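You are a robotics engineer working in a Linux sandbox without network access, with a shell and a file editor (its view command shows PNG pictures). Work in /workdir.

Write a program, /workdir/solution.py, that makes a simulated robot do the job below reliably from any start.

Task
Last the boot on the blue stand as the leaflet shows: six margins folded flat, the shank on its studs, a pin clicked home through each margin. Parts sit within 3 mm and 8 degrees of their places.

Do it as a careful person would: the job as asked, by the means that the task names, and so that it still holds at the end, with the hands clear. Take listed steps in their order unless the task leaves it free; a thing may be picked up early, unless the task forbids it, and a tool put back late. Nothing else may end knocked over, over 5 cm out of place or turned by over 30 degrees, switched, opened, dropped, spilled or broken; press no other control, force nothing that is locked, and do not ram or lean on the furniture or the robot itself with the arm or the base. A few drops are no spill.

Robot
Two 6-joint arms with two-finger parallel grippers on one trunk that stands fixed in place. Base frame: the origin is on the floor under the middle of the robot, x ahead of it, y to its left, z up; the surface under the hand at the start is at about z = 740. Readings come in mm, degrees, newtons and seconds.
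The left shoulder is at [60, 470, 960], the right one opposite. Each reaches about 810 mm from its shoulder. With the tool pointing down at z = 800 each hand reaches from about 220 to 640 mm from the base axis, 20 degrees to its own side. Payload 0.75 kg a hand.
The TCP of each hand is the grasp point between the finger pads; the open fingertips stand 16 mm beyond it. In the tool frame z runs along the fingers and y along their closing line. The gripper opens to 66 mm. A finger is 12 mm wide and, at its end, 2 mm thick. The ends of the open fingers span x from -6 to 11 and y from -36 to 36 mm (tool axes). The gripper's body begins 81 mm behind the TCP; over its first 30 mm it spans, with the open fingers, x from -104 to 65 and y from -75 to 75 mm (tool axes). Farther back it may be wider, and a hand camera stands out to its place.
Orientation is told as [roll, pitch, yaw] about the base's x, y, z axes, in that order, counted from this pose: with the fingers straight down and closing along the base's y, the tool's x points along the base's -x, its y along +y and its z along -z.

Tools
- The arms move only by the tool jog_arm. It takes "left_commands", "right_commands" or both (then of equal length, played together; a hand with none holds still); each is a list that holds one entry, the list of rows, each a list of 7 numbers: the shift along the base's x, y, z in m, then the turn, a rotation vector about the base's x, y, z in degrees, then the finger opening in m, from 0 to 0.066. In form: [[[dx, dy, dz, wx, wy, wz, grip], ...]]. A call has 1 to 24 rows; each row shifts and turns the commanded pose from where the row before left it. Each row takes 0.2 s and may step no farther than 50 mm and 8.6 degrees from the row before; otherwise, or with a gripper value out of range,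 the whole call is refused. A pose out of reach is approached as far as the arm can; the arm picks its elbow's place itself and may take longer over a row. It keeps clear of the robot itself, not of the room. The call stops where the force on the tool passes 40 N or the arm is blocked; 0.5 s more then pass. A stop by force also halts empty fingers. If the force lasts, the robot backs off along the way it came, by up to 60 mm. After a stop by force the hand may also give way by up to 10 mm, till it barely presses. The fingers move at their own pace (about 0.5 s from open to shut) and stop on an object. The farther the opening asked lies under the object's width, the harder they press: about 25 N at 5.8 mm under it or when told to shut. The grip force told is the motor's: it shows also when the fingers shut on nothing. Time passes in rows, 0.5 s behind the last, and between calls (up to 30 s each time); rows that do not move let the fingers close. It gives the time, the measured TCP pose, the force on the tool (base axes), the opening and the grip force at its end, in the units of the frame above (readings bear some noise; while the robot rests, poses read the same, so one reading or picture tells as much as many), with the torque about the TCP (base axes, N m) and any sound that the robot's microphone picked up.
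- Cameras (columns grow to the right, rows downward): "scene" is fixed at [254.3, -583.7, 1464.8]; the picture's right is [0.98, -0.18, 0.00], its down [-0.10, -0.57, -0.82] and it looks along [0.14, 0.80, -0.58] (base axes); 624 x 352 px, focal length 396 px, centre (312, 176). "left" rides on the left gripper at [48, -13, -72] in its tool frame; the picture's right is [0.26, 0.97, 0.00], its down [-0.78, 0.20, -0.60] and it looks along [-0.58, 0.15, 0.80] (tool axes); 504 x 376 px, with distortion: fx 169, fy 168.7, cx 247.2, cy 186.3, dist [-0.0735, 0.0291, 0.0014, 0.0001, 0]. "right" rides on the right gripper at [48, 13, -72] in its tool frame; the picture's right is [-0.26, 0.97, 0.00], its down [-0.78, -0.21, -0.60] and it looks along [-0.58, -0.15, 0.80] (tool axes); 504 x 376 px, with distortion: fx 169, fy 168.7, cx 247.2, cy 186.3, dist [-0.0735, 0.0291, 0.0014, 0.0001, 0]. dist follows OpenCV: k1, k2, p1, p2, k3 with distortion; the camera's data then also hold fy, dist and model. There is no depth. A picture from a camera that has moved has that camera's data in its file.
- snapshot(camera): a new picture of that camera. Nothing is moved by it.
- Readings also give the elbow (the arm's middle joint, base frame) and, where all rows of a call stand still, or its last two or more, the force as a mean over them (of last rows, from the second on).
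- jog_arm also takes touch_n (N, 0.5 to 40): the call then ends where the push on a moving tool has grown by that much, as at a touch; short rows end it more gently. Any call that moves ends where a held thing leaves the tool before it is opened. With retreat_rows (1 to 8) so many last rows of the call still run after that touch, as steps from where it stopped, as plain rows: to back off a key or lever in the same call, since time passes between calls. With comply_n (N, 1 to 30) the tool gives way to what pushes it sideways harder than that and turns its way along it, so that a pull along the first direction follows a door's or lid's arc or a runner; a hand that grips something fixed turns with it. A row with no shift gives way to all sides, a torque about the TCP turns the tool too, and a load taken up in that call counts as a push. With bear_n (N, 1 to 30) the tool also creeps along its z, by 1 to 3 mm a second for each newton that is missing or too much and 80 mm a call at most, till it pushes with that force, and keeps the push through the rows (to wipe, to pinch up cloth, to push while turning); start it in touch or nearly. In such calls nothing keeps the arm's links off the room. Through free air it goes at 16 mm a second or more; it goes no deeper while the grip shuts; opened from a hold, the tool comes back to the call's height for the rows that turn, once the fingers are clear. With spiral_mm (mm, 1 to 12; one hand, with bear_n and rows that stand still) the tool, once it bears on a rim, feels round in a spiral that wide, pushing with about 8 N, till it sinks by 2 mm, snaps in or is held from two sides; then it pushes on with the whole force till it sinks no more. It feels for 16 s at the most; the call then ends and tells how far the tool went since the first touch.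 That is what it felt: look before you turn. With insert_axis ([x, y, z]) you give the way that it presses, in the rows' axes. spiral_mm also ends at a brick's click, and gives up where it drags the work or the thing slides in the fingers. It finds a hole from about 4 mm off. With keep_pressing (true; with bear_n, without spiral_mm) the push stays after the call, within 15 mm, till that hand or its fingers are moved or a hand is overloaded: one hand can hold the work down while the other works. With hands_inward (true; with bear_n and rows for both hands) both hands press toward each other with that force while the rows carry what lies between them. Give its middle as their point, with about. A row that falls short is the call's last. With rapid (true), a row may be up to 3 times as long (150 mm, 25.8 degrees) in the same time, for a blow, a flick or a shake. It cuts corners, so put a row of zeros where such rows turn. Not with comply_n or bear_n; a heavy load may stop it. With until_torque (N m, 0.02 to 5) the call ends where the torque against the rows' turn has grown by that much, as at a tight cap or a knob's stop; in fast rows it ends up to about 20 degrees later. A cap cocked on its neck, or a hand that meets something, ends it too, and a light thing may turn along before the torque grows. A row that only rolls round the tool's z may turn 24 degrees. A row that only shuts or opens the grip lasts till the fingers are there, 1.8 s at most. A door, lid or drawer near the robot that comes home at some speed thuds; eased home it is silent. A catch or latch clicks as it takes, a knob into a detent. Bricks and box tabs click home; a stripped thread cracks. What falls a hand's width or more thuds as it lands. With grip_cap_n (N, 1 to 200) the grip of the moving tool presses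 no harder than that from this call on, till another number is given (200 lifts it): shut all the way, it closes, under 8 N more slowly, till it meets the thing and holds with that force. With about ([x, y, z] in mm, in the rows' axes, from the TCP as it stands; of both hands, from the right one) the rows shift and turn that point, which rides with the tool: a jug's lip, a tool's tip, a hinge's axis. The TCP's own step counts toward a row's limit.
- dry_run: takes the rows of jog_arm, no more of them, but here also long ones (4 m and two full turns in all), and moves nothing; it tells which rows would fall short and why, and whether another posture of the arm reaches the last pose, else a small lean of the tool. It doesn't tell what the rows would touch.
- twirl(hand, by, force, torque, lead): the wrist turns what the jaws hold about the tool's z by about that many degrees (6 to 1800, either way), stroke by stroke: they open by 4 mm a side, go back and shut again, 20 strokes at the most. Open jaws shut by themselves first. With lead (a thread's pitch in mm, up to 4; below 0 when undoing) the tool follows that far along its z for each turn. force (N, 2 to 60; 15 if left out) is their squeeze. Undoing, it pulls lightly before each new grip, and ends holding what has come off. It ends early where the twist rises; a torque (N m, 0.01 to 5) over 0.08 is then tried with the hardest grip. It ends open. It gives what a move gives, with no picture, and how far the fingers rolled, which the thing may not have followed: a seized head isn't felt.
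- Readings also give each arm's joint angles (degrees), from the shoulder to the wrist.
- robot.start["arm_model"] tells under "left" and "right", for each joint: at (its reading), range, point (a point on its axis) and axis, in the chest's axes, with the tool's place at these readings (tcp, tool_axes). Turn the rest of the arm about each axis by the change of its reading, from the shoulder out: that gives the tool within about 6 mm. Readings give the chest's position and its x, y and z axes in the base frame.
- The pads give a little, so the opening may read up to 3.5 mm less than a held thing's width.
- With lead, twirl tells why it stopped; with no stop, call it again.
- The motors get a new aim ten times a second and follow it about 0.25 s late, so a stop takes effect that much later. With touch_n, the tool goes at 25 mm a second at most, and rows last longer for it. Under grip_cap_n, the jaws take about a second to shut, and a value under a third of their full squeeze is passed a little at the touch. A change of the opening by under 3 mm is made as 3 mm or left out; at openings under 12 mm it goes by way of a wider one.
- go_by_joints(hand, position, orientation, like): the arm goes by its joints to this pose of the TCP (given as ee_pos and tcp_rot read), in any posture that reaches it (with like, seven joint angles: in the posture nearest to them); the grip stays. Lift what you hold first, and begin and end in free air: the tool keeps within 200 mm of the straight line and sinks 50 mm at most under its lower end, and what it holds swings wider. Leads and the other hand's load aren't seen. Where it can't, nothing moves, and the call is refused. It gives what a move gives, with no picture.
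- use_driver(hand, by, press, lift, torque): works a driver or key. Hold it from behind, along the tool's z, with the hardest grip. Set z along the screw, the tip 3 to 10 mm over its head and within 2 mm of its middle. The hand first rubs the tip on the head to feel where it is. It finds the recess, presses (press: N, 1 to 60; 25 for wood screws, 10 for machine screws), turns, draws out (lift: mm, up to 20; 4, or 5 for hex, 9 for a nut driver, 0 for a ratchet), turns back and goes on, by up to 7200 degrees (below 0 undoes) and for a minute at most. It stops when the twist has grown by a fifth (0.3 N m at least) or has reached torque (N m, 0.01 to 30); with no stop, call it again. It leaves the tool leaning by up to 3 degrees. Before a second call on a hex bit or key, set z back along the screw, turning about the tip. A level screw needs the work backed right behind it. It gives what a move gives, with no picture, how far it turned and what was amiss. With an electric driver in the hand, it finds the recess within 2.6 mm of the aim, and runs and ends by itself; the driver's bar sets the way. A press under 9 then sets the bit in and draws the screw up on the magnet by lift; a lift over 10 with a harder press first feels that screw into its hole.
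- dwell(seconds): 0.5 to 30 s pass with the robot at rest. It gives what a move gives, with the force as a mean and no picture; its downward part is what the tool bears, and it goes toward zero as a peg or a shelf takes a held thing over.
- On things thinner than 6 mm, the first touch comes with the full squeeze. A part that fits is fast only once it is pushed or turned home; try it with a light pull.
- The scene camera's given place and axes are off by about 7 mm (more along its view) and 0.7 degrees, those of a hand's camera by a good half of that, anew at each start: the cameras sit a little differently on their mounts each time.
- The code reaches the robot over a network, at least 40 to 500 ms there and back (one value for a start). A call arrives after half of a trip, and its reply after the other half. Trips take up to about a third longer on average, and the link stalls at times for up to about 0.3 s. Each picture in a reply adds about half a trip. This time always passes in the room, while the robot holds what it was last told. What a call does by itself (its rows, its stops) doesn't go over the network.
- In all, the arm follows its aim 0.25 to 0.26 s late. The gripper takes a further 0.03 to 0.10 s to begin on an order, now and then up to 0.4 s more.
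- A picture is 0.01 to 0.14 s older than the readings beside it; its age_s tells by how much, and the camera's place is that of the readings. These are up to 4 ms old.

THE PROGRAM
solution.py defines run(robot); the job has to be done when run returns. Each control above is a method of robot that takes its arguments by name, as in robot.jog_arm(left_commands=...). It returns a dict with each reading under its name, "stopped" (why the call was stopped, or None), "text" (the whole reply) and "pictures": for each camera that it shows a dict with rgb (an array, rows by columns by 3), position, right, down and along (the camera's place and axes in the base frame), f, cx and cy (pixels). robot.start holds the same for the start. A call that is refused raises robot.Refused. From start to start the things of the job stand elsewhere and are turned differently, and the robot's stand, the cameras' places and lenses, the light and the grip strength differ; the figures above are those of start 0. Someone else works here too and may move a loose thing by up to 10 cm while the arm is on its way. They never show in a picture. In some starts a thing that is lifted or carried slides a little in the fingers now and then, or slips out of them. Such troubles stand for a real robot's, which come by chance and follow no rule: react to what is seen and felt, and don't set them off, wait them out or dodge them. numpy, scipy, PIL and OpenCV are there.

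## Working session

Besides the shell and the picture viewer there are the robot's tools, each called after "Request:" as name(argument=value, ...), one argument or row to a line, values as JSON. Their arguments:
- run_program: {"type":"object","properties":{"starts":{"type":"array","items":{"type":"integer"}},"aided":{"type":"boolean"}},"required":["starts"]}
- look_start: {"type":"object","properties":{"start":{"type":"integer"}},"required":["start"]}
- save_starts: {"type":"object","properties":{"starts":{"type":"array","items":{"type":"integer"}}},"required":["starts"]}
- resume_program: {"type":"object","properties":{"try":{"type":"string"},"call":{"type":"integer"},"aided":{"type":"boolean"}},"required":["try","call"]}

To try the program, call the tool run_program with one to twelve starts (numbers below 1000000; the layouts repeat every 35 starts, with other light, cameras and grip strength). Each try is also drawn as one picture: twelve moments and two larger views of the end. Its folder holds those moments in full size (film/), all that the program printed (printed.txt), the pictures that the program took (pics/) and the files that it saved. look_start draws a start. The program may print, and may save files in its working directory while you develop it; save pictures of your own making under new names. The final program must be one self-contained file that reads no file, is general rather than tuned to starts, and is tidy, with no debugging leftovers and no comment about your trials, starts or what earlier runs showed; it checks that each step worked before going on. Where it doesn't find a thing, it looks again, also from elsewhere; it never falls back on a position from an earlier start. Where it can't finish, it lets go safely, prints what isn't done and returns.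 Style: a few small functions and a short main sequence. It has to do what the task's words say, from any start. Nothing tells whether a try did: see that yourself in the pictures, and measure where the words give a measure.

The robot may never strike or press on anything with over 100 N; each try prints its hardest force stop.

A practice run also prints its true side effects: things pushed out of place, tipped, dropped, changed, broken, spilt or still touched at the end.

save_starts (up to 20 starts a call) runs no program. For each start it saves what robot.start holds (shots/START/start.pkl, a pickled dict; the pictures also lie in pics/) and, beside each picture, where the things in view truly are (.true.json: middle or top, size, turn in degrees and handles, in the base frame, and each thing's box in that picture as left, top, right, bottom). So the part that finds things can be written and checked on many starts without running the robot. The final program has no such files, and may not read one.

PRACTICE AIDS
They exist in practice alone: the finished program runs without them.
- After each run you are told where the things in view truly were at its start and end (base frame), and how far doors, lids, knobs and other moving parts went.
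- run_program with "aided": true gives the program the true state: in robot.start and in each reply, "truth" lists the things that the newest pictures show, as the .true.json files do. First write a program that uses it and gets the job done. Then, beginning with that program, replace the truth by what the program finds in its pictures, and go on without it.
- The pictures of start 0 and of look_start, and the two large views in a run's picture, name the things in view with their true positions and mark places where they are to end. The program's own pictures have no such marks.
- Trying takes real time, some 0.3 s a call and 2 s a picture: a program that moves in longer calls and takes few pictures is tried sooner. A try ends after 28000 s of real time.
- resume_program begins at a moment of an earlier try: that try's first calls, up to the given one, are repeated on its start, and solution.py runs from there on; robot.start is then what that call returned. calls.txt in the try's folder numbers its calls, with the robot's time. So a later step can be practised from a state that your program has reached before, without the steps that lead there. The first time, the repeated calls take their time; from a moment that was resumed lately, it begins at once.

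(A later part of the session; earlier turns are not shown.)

Request:
run_program(
  starts=[1997,2012,2013,2014,2047,2048,2049,2018,2022,2023,2004,1073],
  aided=true,
)

```text
start 1997: the program ran to its end; ended at 1905 s after 998 calls; force stops 0; side effects: none; picture: runs/057_start1997/film.png
truly, at the start (base frame, mm): steel shank middle [475.0, -90.0, 762.0], turned -87.0 degrees; red lasting pin middle [407.0, 48.0, 750.0], turned -144.0 degrees; red lasting pin middle [286.0, 0.0, 746.0], turned -175.0 degrees; red lasting pin middle [547.0, 81.0, 746.0], turned -146.0 degrees; red lasting pin middle [445.0, -209.0, 746.0], turned -38.0 degrees; red lasting pin middle [517.0, -198.0, 746.0], turned 174.0 degrees; red lasting pin middle [539.0, -56.0, 746.0], turned -90.0 degrees; near ball margin middle [424.0, 121.0, 926.0], turned to 77.9 degrees (shut 0.0, open 80.0); near waist margin middle [430.0, 174.0, 926.0], turned to 75.9 degrees (shut 0.0, open 80.0); near heel margin middle [434.0, 227.0, 926.0], turned to 77.1 degrees (shut 0.0, open 80.0); far ball margin middle [500.0, 121.0, 926.0], turned to 76.6 degrees (shut 0.0, open 80.0); far waist margin middle [496.0, 174.0, 926.0], turned to 74.1 degrees (shut 0.0, open 80.0); far heel margin middle [492.0, 227.0, 926.0], turned to 74.5 degrees (shut 0.0, open 80.0); pin block middle [430.0, -93.0, 750.0], turned -87.0 degrees; orange heel lift middle [460.0, -320.0, 744.0], turned -88.0 degrees; brown heel lift middle [369.0, -410.0, 744.0], turned -100.0 degrees
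truly, at the end (base frame, mm): steel shank middle [463.0, 193.0, 919.0], turned 90.0 degrees; red lasting pin middle [483.0, 227.0, 923.0], turned 15.0 degrees; red lasting pin middle [490.0, 121.0, 923.0], turned 78.0 degrees; red lasting pin middle [487.0, 174.0, 923.0], turned -36.0 degrees; red lasting pin middle [434.0, 121.0, 923.0], turned 58.0 degrees; red lasting pin middle [439.0, 174.0, 923.0], turned 122.0 degrees; red lasting pin middle [443.0, 226.0, 923.0], turned 120.0 degrees; near heel margin middle [441.0, 227.0, 917.0], turned to -0.0 degrees (shut 0.0, open 80.0); orange flannel middle [404.0, 559.0, 759.0], its own corners [[318.0, 555.0, 741.0], [412.0, 491.0, 742.0], [508.0, 558.0, 742.0], [342.0, 647.0, 745.0]], 30% lying open; far heel margin middle [485.0, 227.0, 917.0], turned to -0.0 degrees (shut 0.0, open 80.0); brown heel lift middle [369.0, -410.0, 744.0], turned -100.0 degrees; near waist margin middle [437.0, 173.0, 917.0], turned to -0.0 degrees (shut 0.0, open 80.0); press bar middle [338.0, -595.0, 746.0], turned -90.0 degrees; far waist margin middle [489.0, 173.0, 917.0], turned to -0.0 degrees (shut 0.0, open 80.0); near ball margin middle [432.0, 121.0, 917.0], turned to -0.0 degrees (shut 0.0, open 80.0); orange heel lift middle [460.0, -320.0, 744.0], turned -88.0 degrees
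truly, parts that move: near ball margin turns from 0 (shut) to 80 (open) degrees: 77.9 at the start, -0 to 77.9 on the way, -0 at the end; near waist margin turns from 0 (shut) to 80 (open) degrees: 75.9 at the start, -0 to 75.9 on the way, -0 at the end; near heel margin turns from 0 (shut) to 80 (open) degrees: 77.1 at the start, -0 to 77.1 on the way, -0 at the end; far ball margin turns from 0 (shut) to 80 (open) degrees: 76.6 at the start, -0 to 76.6 on the way, -0 at the end; far waist margin turns from 0 (shut) to 80 (open) degrees: 74.1 at the start, -0 to 74.1 on the way, -0 at the end; far heel margin turns from 0 (shut) to 80 (open) degrees: 74.5 at the start, -0 to 74.5 on the way, -0 at the end
2
[980 1874s] spot_pin v161 by [ 0.3 -0.2 -0. ] at [449.6 225.1 926.7] TRUE [443.0, 226.0, 927.0] y120.0 t3
[983 1878s] TEXT ['heard: snap']
[984 1879s] click_in grip True CLICK  from [0. 0. 0.] 15:-0.1,0.2,-0.1 18:0.0,0.2,-0.4 21:-0.1,0.4,-4.5
[984 1879s]   depth -0.7
[984 1879s] pin_sinks True h-90 t54 from [ 0.3 -0.8] to [ 0.2 -0.2] 6:7.1 9:5.0 12:4.2 15:3.9 18:3.6 21:-0.5 21:-0.5
[993 1895s] final [[20.6, 52.6, 12.5], [-20.0, 52.2, 13.7], [24.1, -0.3, 12.6], [-24.1, 0.2, 12.9], [-29.0, -54.3, 11.6], [26.9, -52.3, 12.9]]
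[998 1905s] DONE
[998 1905s] END real 1215 s, cpu 79 s, 165 pictures

start 2012: the program ran to its end; ended at 1657 s after 912 calls; force stops 0; side effects: none; picture: runs/057_start2012/film.png
truly, at the start (base frame, mm): steel shank middle [543.0, -20.0, 762.0], turned -90.0 degrees; red lasting pin middle [356.0, 180.0, 746.0], turned -88.0 degrees; red lasting pin middle [583.0, 60.0, 746.0], turned -174.0 degrees; red lasting pin middle [496.0, -178.0, 746.0], turned -78.0 degrees; red lasting pin middle [509.0, -60.0, 752.0], turned 171.0 degrees; red lasting pin middle [492.0, 10.0, 764.0], turned 173.0 degrees; red lasting pin middle [467.0, -123.0, 746.0], turned 179.0 degrees; near ball margin middle [474.0, 171.0, 926.0], turned to 77.9 degrees (shut 0.0, open 80.0); near waist margin middle [480.0, 224.0, 926.0], turned to 75.9 degrees (shut 0.0, open 80.0); near heel margin middle [484.0, 277.0, 926.0], turned to 77.1 degrees (shut 0.0, open 80.0); far ball margin middle [550.0, 171.0, 926.0], turned to 76.6 degrees (shut 0.0, open 80.0); far waist margin middle [546.0, 224.0, 926.0], turned to 74.1 degrees (shut 0.0, open 80.0); far heel margin middle [542.0, 277.0, 926.0], turned to 74.5 degrees (shut 0.0, open 80.0); pin block middle [498.0, -20.0, 750.0], turned -90.0 degrees; brown heel lift middle [419.0, -360.0, 744.0], turned -100.0 degrees; orange heel lift middle [510.0, -270.0, 744.0], turned -88.0 degrees
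truly, at the end (base frame, mm): steel shank middle [513.0, 243.0, 919.0], turned 90.0 degrees; red lasting pin middle [541.0, 171.0, 923.0], turned 93.0 degrees; red lasting pin middle [537.0, 224.0, 923.0], turned 17.0 degrees; red lasting pin middle [484.0, 171.0, 923.0], turned 80.0 degrees; red lasting pin middle [493.0, 277.0, 923.0], turned 100.0 degrees; red lasting pin middle [489.0, 224.0, 923.0], turned 121.0 degrees; red lasting pin middle [533.0, 277.0, 923.0], turned 91.0 degrees; near heel margin middle [491.0, 277.0, 917.0], turned to -0.0 degrees (shut 0.0, open 80.0); press bar middle [388.0, -545.0, 746.0], turned -90.0 degrees; brown heel lift middle [419.0, -360.0, 744.0], turned -100.0 degrees; far heel margin middle [535.0, 277.0, 917.0], turned to -0.0 degrees (shut 0.0, open 80.0); near waist margin middle [487.0, 223.0, 917.0], turned to -0.0 degrees (shut 0.0, open 80.0); far waist margin middle [539.0, 223.0, 917.0], turned to -0.0 degrees (shut 0.0, open 80.0); orange flannel middle [454.0, 609.0, 759.0], its own corners [[369.0, 605.0, 741.0], [462.0, 541.0, 742.0], [558.0, 608.0, 742.0], [392.0, 697.0, 745.0]], 30% lying open; near ball margin middle [482.0, 171.0, 917.0], turned to -0.0 degrees (shut 0.0, open 80.0); far ball margin middle [543.0, 171.0, 917.0], turned to -0.0 degrees (shut 0.0, open 80.0)
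truly, parts that move: near ball margin turns from 0 (shut) to 80 (open) degrees: 77.9 at the start, -0 to 77.9 on the way, -0 at the end; near waist margin turns from 0 (shut) to 80 (open) degrees: 75.9 at the start, -0 to 75.9 on the way, -0 at the end; near heel margin turns from 0 (shut) to 80 (open) degrees: 77.1 at the start, -0 to 77.1 on the way, -0 at the end; far ball margin turns from 0 (shut) to 80 (open) degrees: 76.6 at the start, -0 to 76.6 on the way, -0 at the end; far waist margin turns from 0 (shut) to 80 (open) degrees: 74.1 at the start, -0 to 74.1 on the way, -0 at the end; far heel margin turns from 0 (shut) to 80 (open) degrees: 74.5 at the start, -0 to 74.5 on the way, -0 at the end
27.7, -53.1, 11.9], [-23.1, -1.0, 12.7], [24.1, -0.3, 12.3], [-19.9, 52.8, 13.8], [20.0, 52.3, 12.6], [-29.9, -53.5, 12.5]]
[865 1572s] survey v151 shank [ 360.3 -133.5  742. ] y-63 e0 block [514.4 -35.5 762. ] y-93 e0 pins []
[877 1590s] shift_block h87 t14 tip [407.3 -32.4 772.2]
[905 1645s] final [[27.5, -53.3, 11.8], [-23.3, -1.1, 12.6], [23.8, -0.3, 12.2], [-20.4, 53.0, 13.9], [-30.3, -53.3, 12.5], [19.8, 52.3, 12.5]]
[905 1645s] survey v164 shank [ 360.3 -133.5  742. ] y-63 e0 block [539.6 -32.4 762. ] y-93 e0 pins []
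[910 1657s] DONE
[910 1657s] END real 1095 s, cpu 66 s, 165 pictures

start 2013: the program ran to its end; ended at 1313 s after 724 calls; force stops 1, the hardest at 40 N; side effects: none; picture: runs/057_start2013/film.png
truly, at the start (base frame, mm): steel shank middle [493.0, -70.0, 762.0], turned -90.0 degrees; red lasting pin middle [561.0, -187.0, 746.0], turned -151.0 degrees; red lasting pin middle [500.0, -169.0, 746.0], turned 62.0 degrees; red lasting pin middle [300.0, 41.0, 746.0], turned -180.0 degrees; red lasting pin middle [348.0, 60.0, 746.0], turned -13.0 degrees; red lasting pin middle [337.0, -53.0, 746.0], turned 63.0 degrees; near ball margin middle [424.0, 121.0, 926.0], turned to 77.9 degrees (shut 0.0, open 80.0); near waist margin middle [430.0, 174.0, 926.0], turned to 75.9 degrees (shut 0.0, open 80.0); near heel margin middle [434.0, 227.0, 926.0], turned to 77.1 degrees (shut 0.0, open 80.0); far ball margin middle [500.0, 121.0, 926.0], turned to 76.6 degrees (shut 0.0, open 80.0); far waist margin middle [496.0, 174.0, 926.0], turned to 74.1 degrees (shut 0.0, open 80.0); far heel margin middle [492.0, 227.0, 926.0], turned to 74.5 degrees (shut 0.0, open 80.0); pin block middle [448.0, -70.0, 750.0], turned -90.0 degrees
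truly, at the end (base frame, mm): steel shank middle [463.0, 194.0, 919.0], turned 90.0 degrees; red lasting pin middle [443.0, 227.0, 923.0], turned 104.0 degrees; red lasting pin middle [439.0, 174.0, 923.0], turned 105.0 degrees; red lasting pin middle [487.0, 174.0, 923.0], turned -102.0 degrees; red lasting pin middle [490.0, 122.0, 923.0], turned 96.0 degrees; red lasting pin middle [434.0, 121.0, 923.0], turned 106.0 degrees; red lasting pin middle [483.0, 227.0, 923.0], turned 105.0 degrees; near heel margin middle [441.0, 227.0, 917.0], turned to -0.0 degrees (shut 0.0, open 80.0); far heel margin middle [485.0, 227.0, 917.0], turned to -0.0 degrees (shut 0.0, open 80.0); brown heel lift middle [369.0, -410.0, 744.0], turned -100.0 degrees; near waist margin middle [437.0, 173.0, 917.0], turned to -0.0 degrees (shut 0.0, open 80.0); press bar middle [338.0, -595.0, 746.0], turned -90.0 degrees; far waist margin middle [489.0, 173.0, 917.0], turned to -0.0 degrees (shut 0.0, open 80.0); near ball margin middle [432.0, 121.0, 917.0], turned to -0.0 degrees (shut 0.0, open 80.0); orange heel lift middle [460.0, -320.0, 744.0], turned -88.0 degrees; far ball margin middle [493.0, 121.0, 917.0], turned to -0.0 degrees (shut 0.0, open 80.0)
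truly, parts that move: near ball margin turns from 0 (shut) to 80 (open) degrees: 77.9 at the start, -0 to 77.9 on the way, -0 at the end; near waist margin turns from 0 (shut) to 80 (open) degrees: 75.9 at the start, -0 to 75.9 on the way, -0 at the end; near heel margin turns from 0 (shut) to 80 (open) degrees: 77.1 at the start, -0 to 77.1 on the way, -0 at the end; far ball margin turns from 0 (shut) to 80 (open) degrees: 76.6 at the start, -0 to 76.6 on the way, -0 at the end; far waist margin turns from 0 (shut) to 80 (open) degrees: 74.1 at the start, -0 to 74.1 on the way, -0 at the end; far heel margin turns from 0 (shut) to 80 (open) degrees: 74.5 at the start, -0 to 74.5 on the way, -0 at the end
3.4 225.2 955.2] TRUE [443.0, 226.0, 956.0] y104.0 t1
[708 1286s] spot_pin v106 by [ 0.5 -0.3  0. ] at [453.1 226.1 923.4] TRUE [443.0, 227.0, 924.0] y104.0 t1
[709 1288s] TEXT ['heard: snap']
[710 1289s] click_in grip True CLICK  from [0. 0. 0.] 15:0.0,0.0,-1.7
[710 1289s]   depth -1.3
[710 1289s] pin_sinks True h-90 t55 from [0.4 0.3] to [0.8 0.4] 6:5.3 9:3.8 12:1.2 15:-0.8 15:-0.8
[719 1303s] final [[20.7, 52.6, 11.9], [24.2, -0.5, 12.1], [-23.7, -0.4, 12.7], [-19.7, 53.0, 13.2], [-28.8, -54.5, 11.1], [27.4, -52.8, 12.1]]
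[724 1312s] DONE
[724 1312s] END real 858 s, cpu 49 s, 110 pictures

start 2014: the program ran to its end; ended at 1771 s after 963 calls; force stops 0; side effects: none; picture: runs/057_start2014/film.png
truly, at the start (base frame, mm): steel shank middle [547.0, -5.0, 762.0], turned -83.0 degrees; red lasting pin middle [384.0, -32.0, 746.0], turned 30.0 degrees; red lasting pin middle [455.0, -128.0, 746.0], turned -17.0 degrees; red lasting pin middle [644.0, 73.0, 746.0], turned 100.0 degrees; red lasting pin middle [364.0, 5.0, 746.0], turned -5.0 degrees; red lasting pin middle [510.0, 22.0, 752.0], turned 15.0 degrees; red lasting pin middle [350.0, 205.0, 746.0], turned -112.0 degrees; near ball margin middle [474.0, 171.0, 926.0], turned to 77.9 degrees (shut 0.0, open 80.0); near waist margin middle [480.0, 224.0, 926.0], turned to 75.9 degrees (shut 0.0, open 80.0); near heel margin middle [484.0, 277.0, 926.0], turned to 77.1 degrees (shut 0.0, open 80.0); far ball margin middle [550.0, 171.0, 926.0], turned to 76.6 degrees (shut 0.0, open 80.0); far waist margin middle [546.0, 224.0, 926.0], turned to 74.1 degrees (shut 0.0, open 80.0); far heel margin middle [542.0, 277.0, 926.0], turned to 74.5 degrees (shut 0.0, open 80.0); pin block middle [502.0, -10.0, 750.0], turned -83.0 degrees; orange heel lift middle [510.0, -270.0, 744.0], turned -88.0 degrees
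truly, at the end (base frame, mm): steel shank middle [513.0, 243.0, 919.0], turned -91.0 degrees; red lasting pin middle [533.0, 276.0, 923.0], turned 77.0 degrees; red lasting pin middle [484.0, 171.0, 923.0], turned 97.0 degrees; red lasting pin middle [489.0, 224.0, 923.0], turned -124.0 degrees; red lasting pin middle [537.0, 224.0, 923.0], turned 102.0 degrees; red lasting pin middle [493.0, 277.0, 923.0], turned 102.0 degrees; red lasting pin middle [540.0, 171.0, 923.0], turned 92.0 degrees; near heel margin middle [491.0, 277.0, 917.0], turned to -0.0 degrees (shut 0.0, open 80.0); press bar middle [388.0, -545.0, 746.0], turned -90.0 degrees; far heel margin middle [535.0, 277.0, 917.0], turned to -0.0 degrees (shut 0.0, open 80.0); near waist margin middle [487.0, 223.0, 917.0], turned to -0.0 degrees (shut 0.0, open 80.0); brown heel lift middle [419.0, -360.0, 744.0], turned -100.0 degrees; far waist margin middle [539.0, 223.0, 917.0], turned to -0.0 degrees (shut 0.0, open 80.0); near ball margin middle [482.0, 171.0, 917.0], turned to -0.0 degrees (shut 0.0, open 80.0); orange flannel middle [454.0, 609.0, 759.0], its own corners [[369.0, 605.0, 741.0], [462.0, 541.0, 742.0], [558.0, 608.0, 742.0], [392.0, 697.0, 745.0]], 30% lying open; far ball margin middle [543.0, 171.0, 917.0], turned to -0.0 degrees (shut 0.0, open 80.0)
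truly, parts that move: near ball margin turns from 0 (shut) to 80 (open) degrees: 77.9 at the start, -0 to 77.9 on the way, -0 at the end; near waist margin turns from 0 (shut) to 80 (open) degrees: 75.9 at the start, -0 to 75.9 on the way, -0 at the end; near heel margin turns from 0 (shut) to 80 (open) degrees: 77.1 at the start, -0 to 77.1 on the way, -0 at the end; far ball margin turns from 0 (shut) to 80 (open) degrees: 76.6 at the start, -0 to 76.6 on the way, -0 at the end; far waist margin turns from 0 (shut) to 80 (open) degrees: 74.1 at the start, -0 to 74.1 on the way, -0 at the end; far heel margin turns from 0 (shut) to 80 (open) degrees: 74.5 at the start, -0 to 74.5 on the way, -0 at the end
al [[23.5, -0.5, 12.7], [27.8, -54.1, 12.2], [-29.4, -53.6, 12.4], [-23.8, -0.2, 12.4], [19.9, 52.3, 12.2], [-19.9, 52.8, 12.6]]
[919 1689s] survey v176 shank [514.8 -11.  762. ] y-87 e0 block [516.7  -4.8 762. ] y-75 e0 pins []
[930 1706s] shift_block h105 t14 tip [411.9 -34.9 774.4]
[958 1759s] final [[27.8, -54.0, 12.3], [-22.7, -0.9, 12.6], [-29.4, -53.6, 12.5], [23.7, -0.6, 12.5], [20.2, 52.0, 12.2], [-19.8, 52.8, 12.6]]
[958 1759s] survey v189 shank [514.8 -11.  762. ] y-87 e0 block [540.8   8.  762. ] y-74 e0 pins []
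[963 1771s] DONE
[963 1771s] END real 1132 s, cpu 77 s, 190 pictures

start 2047: the program ran to its end; ended at 1937 s after 949 calls; force stops 0; side effects: none; picture: runs/057_start2047/film.png
truly, at the start (base frame, mm): steel shank middle [543.0, -20.0, 762.0], turned -90.0 degrees; red lasting pin middle [356.0, 180.0, 746.0], turned -88.0 degrees; red lasting pin middle [583.0, 60.0, 746.0], turned -174.0 degrees; red lasting pin middle [496.0, -178.0, 746.0], turned -78.0 degrees; red lasting pin middle [509.0, -60.0, 752.0], turned 171.0 degrees; red lasting pin middle [492.0, 10.0, 764.0], turned 173.0 degrees; red lasting pin middle [467.0, -123.0, 746.0], turned 179.0 degrees; near ball margin middle [474.0, 171.0, 926.0], turned to 77.9 degrees (shut 0.0, open 80.0); near waist margin middle [480.0, 224.0, 926.0], turned to 75.9 degrees (shut 0.0, open 80.0); near heel margin middle [484.0, 277.0, 926.0], turned to 77.1 degrees (shut 0.0, open 80.0); far ball margin middle [550.0, 171.0, 926.0], turned to 76.6 degrees (shut 0.0, open 80.0); far waist margin middle [546.0, 224.0, 926.0], turned to 74.1 degrees (shut 0.0, open 80.0); far heel margin middle [542.0, 277.0, 926.0], turned to 74.5 degrees (shut 0.0, open 80.0); pin block middle [498.0, -20.0, 750.0], turned -90.0 degrees; orange heel lift middle [510.0, -270.0, 744.0], turned -88.0 degrees; brown heel lift middle [419.0, -360.0, 744.0], turned -100.0 degrees
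truly, at the end (base frame, mm): steel shank middle [514.0, 244.0, 919.0], turned 90.0 degrees; red lasting pin middle [537.0, 224.0, 923.0], turned -10.0 degrees; red lasting pin middle [533.0, 277.0, 923.0], turned 104.0 degrees; press bar middle [388.0, -545.0, 746.0], turned -90.0 degrees; brown heel lift middle [419.0, -360.0, 744.0], turned -100.0 degrees; far heel margin middle [535.0, 277.0, 917.0], turned to -0.0 degrees (shut 0.0, open 80.0); far waist margin middle [539.0, 223.0, 917.0], turned to -0.0 degrees (shut 0.0, open 80.0); orange heel lift middle [419.0, -730.0, 744.0], turned -83.0 degrees; orange heel lift middle [510.0, -270.0, 744.0], turned -88.0 degrees; far ball margin middle [543.0, 171.0, 917.0], turned to -0.0 degrees (shut 0.0, open 80.0); cream heel lift middle [600.0, -361.0, 744.0], turned -100.0 degrees
truly, parts that move: near ball margin turns from 0 (shut) to 80 (open) degrees: 77.9 at the start, -0 to 77.9 on the way, -0 at the end; near waist margin turns from 0 (shut) to 80 (open) degrees: 75.9 at the start, -0 to 75.9 on the way, -0 at the end; near heel margin turns from 0 (shut) to 80 (open) degrees: 77.1 at the start, -0 to 77.1 on the way, -0 at the end; far ball margin turns from 0 (shut) to 80 (open) degrees: 76.6 at the start, -0 to 76.6 on the way, -0 at the end; far waist margin turns from 0 (shut) to 80 (open) degrees: 74.1 at the start, -0 to 74.1 on the way, -0 at the end; far heel margin turns from 0 (shut) to 80 (open) degrees: 74.5 at the start, -0 to 74.5 on the way, -0 at the end
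ew)
[906 1845s] final [[23.0, -0.1, 13.9], [-24.2, -0.2, 12.9], [-29.6, -52.7, 13.4], [-20.2, 53.1, 13.8]]
[906 1845s] survey v165 shank [513.1 -21.9 762. ] y-93 e0 block [497.2 -36.5 762. ] y-105 e0 pins []
[915 1863s] shift_block h75 t14 tip [402.5 -15.1 769.3]
[932 1900s] cheapest cost 13.7 (the left camera gets no view)
[944 1924s] final [[23.0, -0.2, 13.7], [-24.2, -0.3, 12.8], [-29.7, -52.8, 13.3], [-20.0, 53.1, 13.7]]
[944 1924s] survey v178 shank [513.1 -21.9 762. ] y-93 e0 block [532.7 -40.5 762. ] y-104 e0 pins []
[949 1937s] DONE
[949 1937s] END real 1213 s, cpu 66 s, 179 pictures

start 2048: the program ran to its end; ended at 1528 s after 787 calls; force stops 0; side effects: none; picture: runs/057_start2048/film.png
truly, at the start (base frame, mm): steel shank middle [493.0, -70.0, 762.0], turned -90.0 degrees; red lasting pin middle [561.0, -187.0, 746.0], turned -151.0 degrees; red lasting pin middle [500.0, -169.0, 746.0], turned 62.0 degrees; red lasting pin middle [567.0, 80.0, 746.0], turned -76.0 degrees; red lasting pin middle [300.0, 41.0, 746.0], turned -180.0 degrees; red lasting pin middle [348.0, 60.0, 746.0], turned -13.0 degrees; red lasting pin middle [337.0, -53.0, 746.0], turned 63.0 degrees; near ball margin middle [424.0, 121.0, 926.0], turned to 77.9 degrees (shut 0.0, open 80.0); near waist margin middle [430.0, 174.0, 926.0], turned to 75.9 degrees (shut 0.0, open 80.0); near heel margin middle [434.0, 227.0, 926.0], turned to 77.1 degrees (shut 0.0, open 80.0); far ball margin middle [500.0, 121.0, 926.0], turned to 76.6 degrees (shut 0.0, open 80.0); far waist margin middle [496.0, 174.0, 926.0], turned to 74.1 degrees (shut 0.0, open 80.0); far heel margin middle [492.0, 227.0, 926.0], turned to 74.5 degrees (shut 0.0, open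 80.0); pin block middle [448.0, -70.0, 750.0], turned -90.0 degrees; orange heel lift middle [460.0, -320.0, 744.0], turned -88.0 degrees
truly, at the end (base frame, mm): steel shank middle [463.0, 193.0, 919.0], turned -90.0 degrees; red lasting pin middle [443.0, 227.0, 923.0], turned 105.0 degrees; red lasting pin middle [439.0, 174.0, 923.0], turned 105.0 degrees; red lasting pin middle [434.0, 121.0, 923.0], turned 56.0 degrees; red lasting pin middle [490.0, 121.0, 923.0], turned 63.0 degrees; red lasting pin middle [483.0, 227.0, 923.0], turned 145.0 degrees; red lasting pin middle [487.0, 174.0, 923.0], turned 100.0 degrees; brown heel lift middle [369.0, -410.0, 744.0], turned -100.0 degrees; near heel margin middle [441.0, 227.0, 917.0], turned to -0.0 degrees (shut 0.0, open 80.0); press bar middle [338.0, -595.0, 746.0], turned -90.0 degrees; orange flannel middle [404.0, 559.0, 759.0], its own corners [[318.0, 555.0, 741.0], [412.0, 491.0, 742.0], [508.0, 558.0, 742.0], [342.0, 647.0, 745.0]], 30% lying open; far heel margin middle [485.0, 227.0, 917.0], turned to -0.0 degrees (shut 0.0, open 80.0); near waist margin middle [437.0, 173.0, 917.0], turned to -0.0 degrees (shut 0.0, open 80.0); orange heel lift middle [460.0, -320.0, 744.0], turned -88.0 degrees; far waist margin middle [489.0, 173.0, 917.0], turned to -0.0 degrees (shut 0.0, open 80.0); cream heel lift middle [550.0, -411.0, 744.0], turned -100.0 degrees
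truly, parts that move: near ball margin turns from 0 (shut) to 80 (open) degrees: 77.9 at the start, -0 to 77.9 on the way, -0 at the end; near waist margin turns from 0 (shut) to 80 (open) degrees: 75.9 at the start, -0 to 75.9 on the way, -0 at the end; near heel margin turns from 0 (shut) to 80 (open) degrees: 77.1 at the start, -0 to 77.1 on the way, -0 at the end; far ball margin turns from 0 (shut) to 80 (open) degrees: 76.6 at the start, -0 to 76.6 on the way, -0 at the end; far waist margin turns from 0 (shut) to 80 (open) degrees: 74.1 at the start, -0 to 74.1 on the way, -0 at the end; far heel margin turns from 0 (shut) to 80 (open) degrees: 74.5 at the start, -0 to 74.5 on the way, -0 at the end
04.0 t1
[768 1493s] spot_pin v109 by [ 0.2 -0.2  0. ] at [453.4 225.4 927.3] TRUE [443.0, 227.0, 928.0] y105.0 t1
[771 1497s] TEXT ['heard: snap']
[772 1499s] click_in grip True CLICK  from [0. 0. 0.] 15:-0.1,0.4,-0.7 18:-0.0,0.4,-1.1 21:0.1,0.4,-3.9
[772 1499s]   depth -0.5
[772 1499s] pin_sinks True h-90 t54 from [0.6 0.8] to [1.2 0.9] 6:8.6 9:6.0 12:4.8 15:3.9 18:3.5 21:0.7 21:-0.3
[781 1515s] final [[24.1, 0.1, 12.5], [20.4, 52.5, 12.4], [-23.7, -0.2, 12.7], [-20.5, 52.9, 13.8], [27.5, -52.9, 12.2], [-28.8, -54.5, 11.3]]
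[787 1527s] DONE
[787 1527s] END real 978 s, cpu 50 s, 113 pictures

start 2049: the program ran to its end; ended at 2056 s after 1083 calls; force stops 0; side effects: none; picture: runs/057_start2049/film.png
truly, at the start (base frame, mm): steel shank middle [547.0, -5.0, 762.0], turned -83.0 degrees; red lasting pin middle [384.0, -32.0, 746.0], turned 30.0 degrees; red lasting pin middle [455.0, -128.0, 746.0], turned -17.0 degrees; red lasting pin middle [644.0, 73.0, 746.0], turned 100.0 degrees; red lasting pin middle [364.0, 5.0, 746.0], turned -5.0 degrees; red lasting pin middle [510.0, 22.0, 752.0], turned 15.0 degrees; red lasting pin middle [350.0, 205.0, 746.0], turned -112.0 degrees; near waist margin middle [480.0, 224.0, 926.0], turned to 75.9 degrees (shut 0.0, open 80.0); near heel margin middle [484.0, 277.0, 926.0], turned to 77.1 degrees (shut 0.0, open 80.0); near ball margin middle [474.0, 171.0, 926.0], turned to 77.9 degrees (shut 0.0, open 80.0); far heel margin middle [542.0, 277.0, 926.0], turned to 74.5 degrees (shut 0.0, open 80.0); far waist margin middle [546.0, 224.0, 926.0], turned to 74.1 degrees (shut 0.0, open 80.0); far ball margin middle [550.0, 171.0, 926.0], turned to 76.6 degrees (shut 0.0, open 80.0); pin block middle [502.0, -10.0, 750.0], turned -83.0 degrees; orange heel lift middle [510.0, -270.0, 744.0], turned -88.0 degrees; brown heel lift middle [419.0, -360.0, 744.0], turned -100.0 degrees
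truly, at the end (base frame, mm): steel shank middle [513.0, 243.0, 919.0], turned -90.0 degrees; red lasting pin middle [484.0, 171.0, 923.0], turned -146.0 degrees; red lasting pin middle [493.0, 277.0, 923.0], turned 112.0 degrees; red lasting pin middle [540.0, 171.0, 923.0], turned 113.0 degrees; near heel margin middle [491.0, 277.0, 917.0], turned to -0.0 degrees (shut 0.0, open 80.0); press bar middle [388.0, -545.0, 746.0], turned -90.0 degrees; far heel margin middle [535.0, 277.0, 917.0], turned to -0.0 degrees (shut 0.0, open 80.0); brown heel lift middle [419.0, -360.0, 744.0], turned -100.0 degrees; near waist margin middle [487.0, 223.0, 917.0], turned to -0.0 degrees (shut 0.0, open 80.0); far waist margin middle [539.0, 223.0, 917.0], turned to -0.0 degrees (shut 0.0, open 80.0); near ball margin middle [482.0, 171.0, 917.0], turned to -0.0 degrees (shut 0.0, open 80.0); orange flannel middle [454.0, 609.0, 759.0], its own corners [[369.0, 605.0, 741.0], [462.0, 541.0, 742.0], [558.0, 608.0, 742.0], [392.0, 697.0, 745.0]], 30% lying open; far ball margin middle [543.0, 171.0, 917.0], turned to -0.0 degrees (shut 0.0, open 80.0); orange heel lift middle [419.0, -730.0, 744.0], turned -83.0 degrees; orange heel lift middle [510.0, -270.0, 744.0], turned -88.0 degrees
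truly, parts that move: near waist margin turns from 0 (shut) to 80 (open) degrees: 75.9 at the start, -0 to 75.9 on the way, -0 at the end; near heel margin turns from 0 (shut) to 80 (open) degrees: 77.1 at the start, -0 to 77.1 on the way, -0 at the end; near ball margin turns from 0 (shut) to 80 (open) degrees: 77.9 at the start, -0 to 77.9 on the way, -0 at the end; far heel margin turns from 0 (shut) to 80 (open) degrees: 74.5 at the start, -0 to 74.5 on the way, -0 at the end; far waist margin turns from 0 (shut) to 80 (open) degrees: 74.1 at the start, -0 to 74.1 on the way, -0 at the end; far ball margin turns from 0 (shut) to 80 (open) degrees: 76.6 at the start, -0 to 76.6 on the way, -0 at the end
 final [[27.9, -53.2, 12.9], [-19.5, 52.8, 12.1], [-24.7, -0.3, 12.7], [20.8, 52.6, 11.7], [24.8, 0.3, 12.4], [-27.6, -58.0, 7.8]]
[1037 1968s] survey v181 shank [519.  13. 762.] y-87 e0 block [518.9  -8.6 762. ] y-84 e0 pins []
[1049 1986s] shift_block h96 t15 tip [411.1 -18.2 780.8]
[1078 2044s] final [[27.5, -53.3, 12.9], [-25.1, -0.3, 12.9], [-19.7, 52.9, 12.3], [20.7, 52.4, 11.6], [24.6, 0.2, 12.6], [-27.8, -55.5, 11.1]]
[1078 2044s] survey v194 shank [519.  13. 762.] y-87 e0 block [542.5  -2.6 762. ] y-84 e0 pins []
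[1083 2056s] DONE
[1083 2056s] END real 1296 s, cpu 82 s, 195 pictures

start 2018: the program ran to its end; ended at 1238 s after 703 calls; force stops 0; side effects: none; picture: runs/057_start2018/film.png
truly, at the start (base frame, mm): steel shank middle [543.0, -20.0, 762.0], turned -90.0 degrees; red lasting pin middle [387.0, 13.0, 746.0], turned 1.0 degrees; red lasting pin middle [521.0, -109.0, 746.0], turned 15.0 degrees; red lasting pin middle [392.0, 125.0, 746.0], turned 16.0 degrees; red lasting pin middle [344.0, -113.0, 746.0], turned 21.0 degrees; red lasting pin middle [505.0, 8.0, 752.0], turned -174.0 degrees; red lasting pin middle [411.0, -110.0, 746.0], turned -161.0 degrees; near ball margin middle [474.0, 171.0, 926.0], turned to 77.9 degrees (shut 0.0, open 80.0); near waist margin middle [480.0, 224.0, 926.0], turned to 75.9 degrees (shut 0.0, open 80.0); near heel margin middle [484.0, 277.0, 926.0], turned to 77.1 degrees (shut 0.0, open 80.0); far ball margin middle [550.0, 171.0, 926.0], turned to 76.6 degrees (shut 0.0, open 80.0); far waist margin middle [546.0, 224.0, 926.0], turned to 74.1 degrees (shut 0.0, open 80.0); far heel margin middle [542.0, 277.0, 926.0], turned to 74.5 degrees (shut 0.0, open 80.0); brown heel lift middle [419.0, -360.0, 744.0], turned -100.0 degrees; orange heel lift middle [510.0, -270.0, 744.0], turned -88.0 degrees; pin block middle [498.0, -20.0, 750.0], turned -90.0 degrees
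truly, at the end (base frame, mm): steel shank middle [513.0, 244.0, 919.0], turned 90.0 degrees; red lasting pin middle [537.0, 224.0, 923.0], turned 86.0 degrees; red lasting pin middle [489.0, 225.0, 923.0], turned 44.0 degrees; red lasting pin middle [533.0, 277.0, 923.0], turned 89.0 degrees; red lasting pin middle [541.0, 171.0, 923.0], turned 124.0 degrees; red lasting pin middle [493.0, 277.0, 923.0], turned 145.0 degrees; red lasting pin middle [484.0, 172.0, 923.0], turned 105.0 degrees; near heel margin middle [491.0, 277.0, 917.0], turned to -0.0 degrees (shut 0.0, open 80.0); far heel margin middle [535.0, 277.0, 917.0], turned to -0.0 degrees (shut 0.0, open 80.0); near waist margin middle [487.0, 223.0, 917.0], turned to -0.0 degrees (shut 0.0, open 80.0); orange flannel middle [454.0, 609.0, 759.0], its own corners [[369.0, 605.0, 741.0], [462.0, 541.0, 742.0], [558.0, 608.0, 742.0], [392.0, 697.0, 745.0]], 30% lying open; press bar middle [388.0, -545.0, 746.0], turned -90.0 degrees; far waist margin middle [539.0, 223.0, 917.0], turned to -0.0 degrees (shut 0.0, open 80.0); near ball margin middle [482.0, 171.0, 917.0], turned to -0.0 degrees (shut 0.0, open 80.0); brown heel lift middle [419.0, -360.0, 744.0], turned -100.0 degrees; far ball margin middle [543.0, 171.0, 917.0], turned to -0.0 degrees (shut 0.0, open 80.0)
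truly, parts that move: near ball margin turns from 0 (shut) to 80 (open) degrees: 77.9 at the start, -0 to 77.9 on the way, -0 at the end; near waist margin turns from 0 (shut) to 80 (open) degrees: 75.9 at the start, -0 to 75.9 on the way, -0 at the end; near heel margin turns from 0 (shut) to 80 (open) degrees: 77.1 at the start, -0 to 77.1 on the way, -0 at the end; far ball margin turns from 0 (shut) to 80 (open) degrees: 76.6 at the start, -0 to 76.6 on the way, -0 at the end; far waist margin turns from 0 (shut) to 80 (open) degrees: 74.1 at the start, -0 to 74.1 on the way, -0 at the end; far heel margin turns from 0 (shut) to 80 (open) degrees: 74.5 at the start, -0 to 74.5 on the way, -0 at the end
494.0, 277.0, 956.0] y146.0 t1
[684 1209s] spot_pin v92 by [-0.  -0.2  0. ] at [490.9 278.3 926.4] TRUE [493.0, 277.0, 927.0] y145.0 t1
[686 1212s] TEXT ['heard: snap']
[687 1213s] click_in grip True CLICK  from [0. 0. 0.] 15:-0.0,-0.0,-0.8 18:0.3,0.3,-4.5
[687 1213s]   depth -1.3
[687 1213s] pin_sinks True h-90 t55 from [-0.4  0.1] to [0.  0.1] 6:6.6 9:4.1 12:3.2 15:2.6 18:-1.2 18:-1.3
[696 1228s] final [[23.4, 0.3, 13.6], [21.0, 52.5, 11.7], [-29.5, -55.5, 9.2], [-24.2, -0.2, 11.3], [27.0, -50.6, 14.0], [-19.2, 53.2, 10.4]]
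[701 1238s] DONE
[701 1238s] END real 790 s, cpu 39 s, 96 pictures

start 2022: the program ran to its end; ended at 1216 s after 633 calls; force stops 0; side effects: none; picture: runs/057_start2022/film.png
truly, at the start (base frame, mm): steel shank middle [479.0, -68.0, 762.0], turned -86.0 degrees; red lasting pin middle [359.0, 42.0, 746.0], turned -134.0 degrees; red lasting pin middle [581.0, -87.0, 746.0], turned 163.0 degrees; red lasting pin middle [495.0, -179.0, 746.0], turned 18.0 degrees; red lasting pin middle [443.0, -95.0, 752.0], turned 1.0 degrees; red lasting pin middle [383.0, 147.0, 746.0], turned -63.0 degrees; red lasting pin middle [318.0, 0.0, 746.0], turned 138.0 degrees; near ball margin middle [424.0, 121.0, 926.0], turned to 77.9 degrees (shut 0.0, open 80.0); near waist margin middle [430.0, 174.0, 926.0], turned to 75.9 degrees (shut 0.0, open 80.0); near heel margin middle [434.0, 227.0, 926.0], turned to 77.1 degrees (shut 0.0, open 80.0); far ball margin middle [500.0, 121.0, 926.0], turned to 76.6 degrees (shut 0.0, open 80.0); far waist margin middle [496.0, 174.0, 926.0], turned to 74.1 degrees (shut 0.0, open 80.0); far heel margin middle [492.0, 227.0, 926.0], turned to 74.5 degrees (shut 0.0, open 80.0); pin block middle [434.0, -71.0, 750.0], turned -86.0 degrees; orange heel lift middle [460.0, -320.0, 744.0], turned -88.0 degrees; brown heel lift middle [369.0, -410.0, 744.0], turned -100.0 degrees
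truly, at the end (base frame, mm): steel shank middle [464.0, 194.0, 919.0], turned 90.0 degrees; red lasting pin middle [487.0, 174.0, 923.0], turned 123.0 degrees; red lasting pin middle [439.0, 175.0, 923.0], turned 101.0 degrees; red lasting pin middle [434.0, 121.0, 923.0], turned 121.0 degrees; red lasting pin middle [443.0, 227.0, 923.0], turned -76.0 degrees; red lasting pin middle [483.0, 227.0, 923.0], turned 102.0 degrees; red lasting pin middle [490.0, 121.0, 923.0], turned 106.0 degrees; near heel margin middle [441.0, 227.0, 917.0], turned to -0.0 degrees (shut 0.0, open 80.0); far heel margin middle [485.0, 227.0, 917.0], turned to -0.0 degrees (shut 0.0, open 80.0); near waist margin middle [437.0, 173.0, 917.0], turned to -0.0 degrees (shut 0.0, open 80.0); brown heel lift middle [369.0, -410.0, 744.0], turned -100.0 degrees; press bar middle [338.0, -595.0, 746.0], turned -90.0 degrees; far waist margin middle [489.0, 173.0, 917.0], turned to -0.0 degrees (shut 0.0, open 80.0); near ball margin middle [432.0, 121.0, 917.0], turned to -0.0 degrees (shut 0.0, open 80.0); orange heel lift middle [460.0, -320.0, 744.0], turned -88.0 degrees; far ball margin middle [493.0, 121.0, 917.0], turned to -0.0 degrees (shut 0.0, open 80.0)
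truly, parts that move: near ball margin turns from 0 (shut) to 80 (open) degrees: 77.9 at the start, -0 to 77.9 on the way, -0 at the end; near waist margin turns from 0 (shut) to 80 (open) degrees: 75.9 at the start, -0 to 75.9 on the way, -0 at the end; near heel margin turns from 0 (shut) to 80 (open) degrees: 77.1 at the start, -0 to 77.1 on the way, -0 at the end; far ball margin turns from 0 (shut) to 80 (open) degrees: 76.6 at the start, -0 to 76.6 on the way, -0 at the end; far waist margin turns from 0 (shut) to 80 (open) degrees: 74.1 at the start, -0 to 74.1 on the way, -0 at the end; far heel margin turns from 0 (shut) to 80 (open) degrees: 74.5 at the start, -0 to 74.5 on the way, -0 at the end
 [442.0, 224.0, 956.0] y-78.0 t2
[616 1186s] spot_pin v95 by [ 0.3 -0.5 -0. ] at [440.5 232.9 926.8] TRUE [443.0, 227.0, 927.0] y-77.0 t1
[618 1189s] TEXT ['heard: snap']
[619 1190s] click_in grip True CLICK  from [0. 0. 0.] 15:-0.0,0.2,-0.8 18:0.2,0.3,-4.9
[619 1190s]   depth -1.4
[619 1190s] pin_sinks True h-89 t55 from [0.3 0.8] to [0.6 1.1] 6:6.9 9:4.6 12:3.8 15:3.3 18:-0.9 18:-1.1
[628 1206s] final [[21.2, 52.3, 11.7], [24.3, -0.5, 11.9], [-23.8, -0.3, 12.5], [-20.0, 52.8, 13.4], [-27.6, -58.1, 9.4], [27.4, -53.5, 12.2]]
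[633 1216s] DONE
[633 1216s] END real 796 s, cpu 47 s, 99 pictures

start 2023: the program ran to its end; ended at 1561 s after 771 calls; force stops 0; side effects: none; picture: runs/057_start2023/film.png
truly, at the start (base frame, mm): steel shank middle [493.0, -20.0, 762.0], turned -90.0 degrees; red lasting pin middle [641.0, 188.0, 746.0], turned 139.0 degrees; red lasting pin middle [579.0, -53.0, 746.0], turned 180.0 degrees; red lasting pin middle [293.0, -52.0, 746.0], turned -97.0 degrees; red lasting pin middle [555.0, 67.0, 746.0], turned -35.0 degrees; red lasting pin middle [458.0, 11.0, 752.0], turned -27.0 degrees; red lasting pin middle [309.0, 31.0, 746.0], turned 5.0 degrees; near ball margin middle [424.0, 171.0, 926.0], turned to 77.9 degrees (shut 0.0, open 80.0); near waist margin middle [430.0, 224.0, 926.0], turned to 75.9 degrees (shut 0.0, open 80.0); near heel margin middle [434.0, 277.0, 926.0], turned to 77.1 degrees (shut 0.0, open 80.0); far waist margin middle [496.0, 224.0, 926.0], turned to 74.1 degrees (shut 0.0, open 80.0); far ball margin middle [500.0, 171.0, 926.0], turned to 76.6 degrees (shut 0.0, open 80.0); far heel margin middle [492.0, 277.0, 926.0], turned to 74.5 degrees (shut 0.0, open 80.0); pin block middle [448.0, -20.0, 750.0], turned -90.0 degrees; orange heel lift middle [460.0, -270.0, 744.0], turned -88.0 degrees; brown heel lift middle [369.0, -360.0, 744.0], turned -100.0 degrees
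truly, at the end (base frame, mm): steel shank middle [464.0, 243.0, 919.0], turned -90.0 degrees; red lasting pin middle [439.0, 224.0, 923.0], turned -1.0 degrees; red lasting pin middle [434.0, 171.0, 923.0], turned 43.0 degrees; red lasting pin middle [490.0, 171.0, 923.0], turned 89.0 degrees; red lasting pin middle [483.0, 277.0, 923.0], turned -43.0 degrees; red lasting pin middle [443.0, 277.0, 923.0], turned 122.0 degrees; red lasting pin middle [487.0, 224.0, 923.0], turned 105.0 degrees; near heel margin middle [441.0, 277.0, 917.0], turned to -0.0 degrees (shut 0.0, open 80.0); far heel margin middle [485.0, 277.0, 917.0], turned to -0.0 degrees (shut 0.0, open 80.0); near waist margin middle [437.0, 223.0, 917.0], turned to -0.0 degrees (shut 0.0, open 80.0); orange flannel middle [404.0, 609.0, 759.0], its own corners [[319.0, 605.0, 741.0], [412.0, 541.0, 742.0], [508.0, 608.0, 742.0], [342.0, 697.0, 745.0]], 30% lying open; far waist margin middle [489.0, 223.0, 917.0], turned to -0.0 degrees (shut 0.0, open 80.0); press bar middle [338.0, -545.0, 746.0], turned -90.0 degrees; near ball margin middle [432.0, 171.0, 917.0], turned to -0.0 degrees (shut 0.0, open 80.0); brown heel lift middle [369.0, -360.0, 744.0], turned -100.0 degrees; far ball margin middle [493.0, 171.0, 917.0], turned to -0.0 degrees (shut 0.0, open 80.0)
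truly, parts that move: near ball margin turns from 0 (shut) to 80 (open) degrees: 77.9 at the start, -0 to 77.9 on the way, -0 at the end; near waist margin turns from 0 (shut) to 80 (open) degrees: 75.9 at the start, -0 to 75.9 on the way, -0 at the end; near heel margin turns from 0 (shut) to 80 (open) degrees: 77.1 at the start, -0 to 77.1 on the way, -0 at the end; far waist margin turns from 0 (shut) to 80 (open) degrees: 74.1 at the start, -0 to 74.1 on the way, -0 at the end; far ball margin turns from 0 (shut) to 80 (open) degrees: 76.6 at the start, -0 to 76.6 on the way, -0 at the end; far heel margin turns from 0 (shut) to 80 (open) degrees: 74.5 at the start, -0 to 74.5 on the way, -0 at the end
 y122.0 t0
[753 1526s] spot_pin v118 by [0. 0. 0.] at [446.9 274.6 927.4] TRUE [443.0, 277.0, 928.0] y122.0 t2
[756 1531s] TEXT ['heard: snap']
[757 1532s] click_in grip True CLICK  from [0. 0. 0.] 15:0.2,0.0,-0.6 18:0.1,0.1,-0.9 21:-0.0,0.1,-4.5
[757 1532s]   depth -0.2
[757 1532s] pin_sinks True h-90 t56 from [-0.2  0.2] to [0.1 0.5] 6:7.7 9:5.7 12:4.6 15:3.8 18:3.5 21:-0.1 21:-0.2
[766 1550s] final [[24.0, -0.2, 12.8], [-20.7, 52.9, 14.6], [-23.7, 0.1, 13.0], [20.1, 52.9, 13.2], [26.7, -52.0, 13.2], [-29.0, -54.0, 12.7]]
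[771 1560s] DONE
[771 1560s] END real 1003 s, cpu 56 s, 122 pictures

start 2004: the program ran to its end; ended at 1232 s after 654 calls; force stops 0; side effects: none; picture: runs/057_start2004/film.png
truly, at the start (base frame, mm): steel shank middle [456.0, 33.0, 762.0], turned -90.0 degrees; red lasting pin middle [312.0, 140.0, 746.0], turned 80.0 degrees; red lasting pin middle [265.0, -36.0, 746.0], turned 165.0 degrees; red lasting pin middle [420.0, 64.0, 752.0], turned 162.0 degrees; red lasting pin middle [525.0, -29.0, 746.0], turned -36.0 degrees; red lasting pin middle [270.0, 52.0, 746.0], turned -163.0 degrees; red lasting pin middle [333.0, 264.0, 746.0], turned 89.0 degrees; near heel margin middle [384.0, 327.0, 926.0], turned to 77.1 degrees (shut 0.0, open 80.0); near waist margin middle [380.0, 274.0, 926.0], turned to 75.9 degrees (shut 0.0, open 80.0); near ball margin middle [374.0, 221.0, 926.0], turned to 77.9 degrees (shut 0.0, open 80.0); far heel margin middle [442.0, 327.0, 926.0], turned to 74.5 degrees (shut 0.0, open 80.0); far waist margin middle [446.0, 274.0, 926.0], turned to 74.1 degrees (shut 0.0, open 80.0); far ball margin middle [450.0, 221.0, 926.0], turned to 76.6 degrees (shut 0.0, open 80.0); pin block middle [411.0, 34.0, 750.0], turned -90.0 degrees; orange heel lift middle [410.0, -220.0, 744.0], turned -88.0 degrees; black top piece middle [498.0, -220.0, 744.0], turned -98.0 degrees
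truly, at the end (base frame, mm): steel shank middle [413.0, 294.0, 919.0], turned 90.0 degrees; red lasting pin middle [433.0, 327.0, 923.0], turned 90.0 degrees; red lasting pin middle [440.0, 221.0, 923.0], turned 80.0 degrees; red lasting pin middle [393.0, 327.0, 923.0], turned -33.0 degrees; red lasting pin middle [390.0, 274.0, 923.0], turned 96.0 degrees; red lasting pin middle [437.0, 274.0, 923.0], turned 96.0 degrees; red lasting pin middle [384.0, 222.0, 923.0], turned 96.0 degrees; near heel margin middle [391.0, 327.0, 917.0], turned to -0.0 degrees (shut 0.0, open 80.0); far heel margin middle [435.0, 327.0, 917.0], turned to -0.0 degrees (shut 0.0, open 80.0); near waist margin middle [387.0, 273.0, 917.0], turned to -0.0 degrees (shut 0.0, open 80.0); far waist margin middle [439.0, 273.0, 917.0], turned to -0.0 degrees (shut 0.0, open 80.0); near ball margin middle [382.0, 221.0, 917.0], turned to -0.0 degrees (shut 0.0, open 80.0); far ball margin middle [443.0, 221.0, 917.0], turned to -0.0 degrees (shut 0.0, open 80.0); press bar middle [288.0, -495.0, 746.0], turned -90.0 degrees; orange flannel middle [354.0, 660.0, 759.0], its own corners [[268.0, 655.0, 741.0], [362.0, 591.0, 742.0], [458.0, 658.0, 742.0], [291.0, 747.0, 745.0]], 30% lying open; brown heel lift middle [319.0, -310.0, 744.0], turned -100.0 degrees
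truly, parts that move: near heel margin turns from 0 (shut) to 80 (open) degrees: 77.1 at the start, -0 to 77.1 on the way, -0 at the end; near waist margin turns from 0 (shut) to 80 (open) degrees: 75.9 at the start, -0 to 75.9 on the way, -0 at the end; near ball margin turns from 0 (shut) to 80 (open) degrees: 77.9 at the start, -0 to 77.9 on the way, -0 at the end; far heel margin turns from 0 (shut) to 80 (open) degrees: 74.5 at the start, -0 to 74.5 on the way, -0 at the end; far waist margin turns from 0 (shut) to 80 (open) degrees: 74.1 at the start, -0 to 74.1 on the way, -0 at the end; far ball margin turns from 0 (shut) to 80 (open) degrees: 76.6 at the start, -0 to 76.6 on the way, -0 at the end
.0, 324.0, 952.0] y-33.0 t1
[635 1201s] spot_pin v100 by [-0.3 -0.5 -0. ] at [387.7 329.  927.5] TRUE [393.0, 327.0, 928.0] y-33.0 t2
[637 1204s] TEXT ['heard: snap']
[638 1206s] click_in grip True CLICK  from [0. 0. 0.] 15:0.2,0.4,-3.0 18:0.3,0.6,-5.4
[638 1206s]   depth -0.9
[638 1206s] pin_sinks True h-90 t55 from [-0.5  0.5] to [-0.   1.1] 6:7.0 9:5.2 12:4.0 15:1.3 18:-1.2 18:-1.2
[647 1222s] final [[20.9, 52.9, 11.0], [-20.6, 53.0, 12.1], [24.4, 0.2, 13.2], [-23.2, -0.8, 11.5], [-28.6, -53.9, 11.1], [27.3, -53.5, 11.5]]
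[652 1232s] DONE
[652 1232s] END real 788 s, cpu 42 s, 104 pictures

start 1073: the program ran to its end; ended at 1077 s after 607 calls; force stops 0; side effects: none; picture: runs/057_start1073/film.png
truly, at the start (base frame, mm): steel shank middle [543.0, -20.0, 762.0], turned -90.0 degrees; red lasting pin middle [387.0, 13.0, 746.0], turned 1.0 degrees; red lasting pin middle [521.0, -109.0, 746.0], turned 15.0 degrees; red lasting pin middle [392.0, 125.0, 746.0], turned 16.0 degrees; red lasting pin middle [344.0, -113.0, 746.0], turned 21.0 degrees; red lasting pin middle [505.0, 8.0, 752.0], turned -174.0 degrees; red lasting pin middle [411.0, -110.0, 746.0], turned -161.0 degrees; near ball margin middle [474.0, 171.0, 926.0], turned to 77.9 degrees (shut 0.0, open 80.0); near waist margin middle [480.0, 224.0, 926.0], turned to 75.9 degrees (shut 0.0, open 80.0); near heel margin middle [484.0, 277.0, 926.0], turned to 77.1 degrees (shut 0.0, open 80.0); far ball margin middle [550.0, 171.0, 926.0], turned to 76.6 degrees (shut 0.0, open 80.0); far waist margin middle [546.0, 224.0, 926.0], turned to 74.1 degrees (shut 0.0, open 80.0); far heel margin middle [542.0, 277.0, 926.0], turned to 74.5 degrees (shut 0.0, open 80.0); pin block middle [498.0, -20.0, 750.0], turned -90.0 degrees; orange heel lift middle [510.0, -270.0, 744.0], turned -88.0 degrees; brown heel lift middle [419.0, -360.0, 744.0], turned -100.0 degrees
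truly, at the end (base frame, mm): steel shank middle [513.0, 244.0, 919.0], turned 90.0 degrees; red lasting pin middle [537.0, 224.0, 923.0], turned 98.0 degrees; red lasting pin middle [489.0, 224.0, 923.0], turned 75.0 degrees; red lasting pin middle [533.0, 277.0, 923.0], turned 76.0 degrees; red lasting pin middle [541.0, 171.0, 923.0], turned 126.0 degrees; red lasting pin middle [493.0, 277.0, 923.0], turned 101.0 degrees; red lasting pin middle [484.0, 171.0, 923.0], turned 104.0 degrees; near heel margin middle [491.0, 277.0, 917.0], turned to -0.0 degrees (shut 0.0, open 80.0); far heel margin middle [535.0, 277.0, 917.0], turned to -0.0 degrees (shut 0.0, open 80.0); near waist margin middle [487.0, 223.0, 917.0], turned to -0.0 degrees (shut 0.0, open 80.0); orange flannel middle [454.0, 609.0, 759.0], its own corners [[369.0, 605.0, 741.0], [462.0, 541.0, 742.0], [558.0, 608.0, 742.0], [392.0, 697.0, 745.0]], 30% lying open; press bar middle [388.0, -545.0, 746.0], turned -90.0 degrees; far waist margin middle [539.0, 223.0, 917.0], turned to -0.0 degrees (shut 0.0, open 80.0); near ball margin middle [482.0, 171.0, 917.0], turned to -0.0 degrees (shut 0.0, open 80.0); brown heel lift middle [419.0, -360.0, 744.0], turned -100.0 degrees; far ball margin middle [543.0, 171.0, 917.0], turned to -0.0 degrees (shut 0.0, open 80.0)
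truly, parts that move: near ball margin turns from 0 (shut) to 80 (open) degrees: 77.9 at the start, -0 to 77.9 on the way, -0 at the end; near waist margin turns from 0 (shut) to 80 (open) degrees: 75.9 at the start, -0 to 75.9 on the way, -0 at the end; near heel margin turns from 0 (shut) to 80 (open) degrees: 77.1 at the start, -0 to 77.1 on the way, -0 at the end; far ball margin turns from 0 (shut) to 80 (open) degrees: 76.6 at the start, -0 to 76.6 on the way, -0 at the end; far waist margin turns from 0 (shut) to 80 (open) degrees: 74.1 at the start, -0 to 74.1 on the way, -0 at the end; far heel margin turns from 0 (shut) to 80 (open) degrees: 74.5 at the start, -0 to 74.5 on the way, -0 at the end
495.0, 277.0, 952.0] y101.0 t2
[590 1048s] spot_pin v84 by [ 0.3 -0.2  0. ] at [491.6 278.5 926.4] TRUE [494.0, 276.0, 927.0] y101.0 t2
[592 1051s] TEXT ['heard: snap']
[593 1052s] click_in grip True CLICK  from [0. 0. 0.] 15:-0.1,0.0,-1.1 18:0.2,0.2,-4.5
[593 1052s]   depth -1.2
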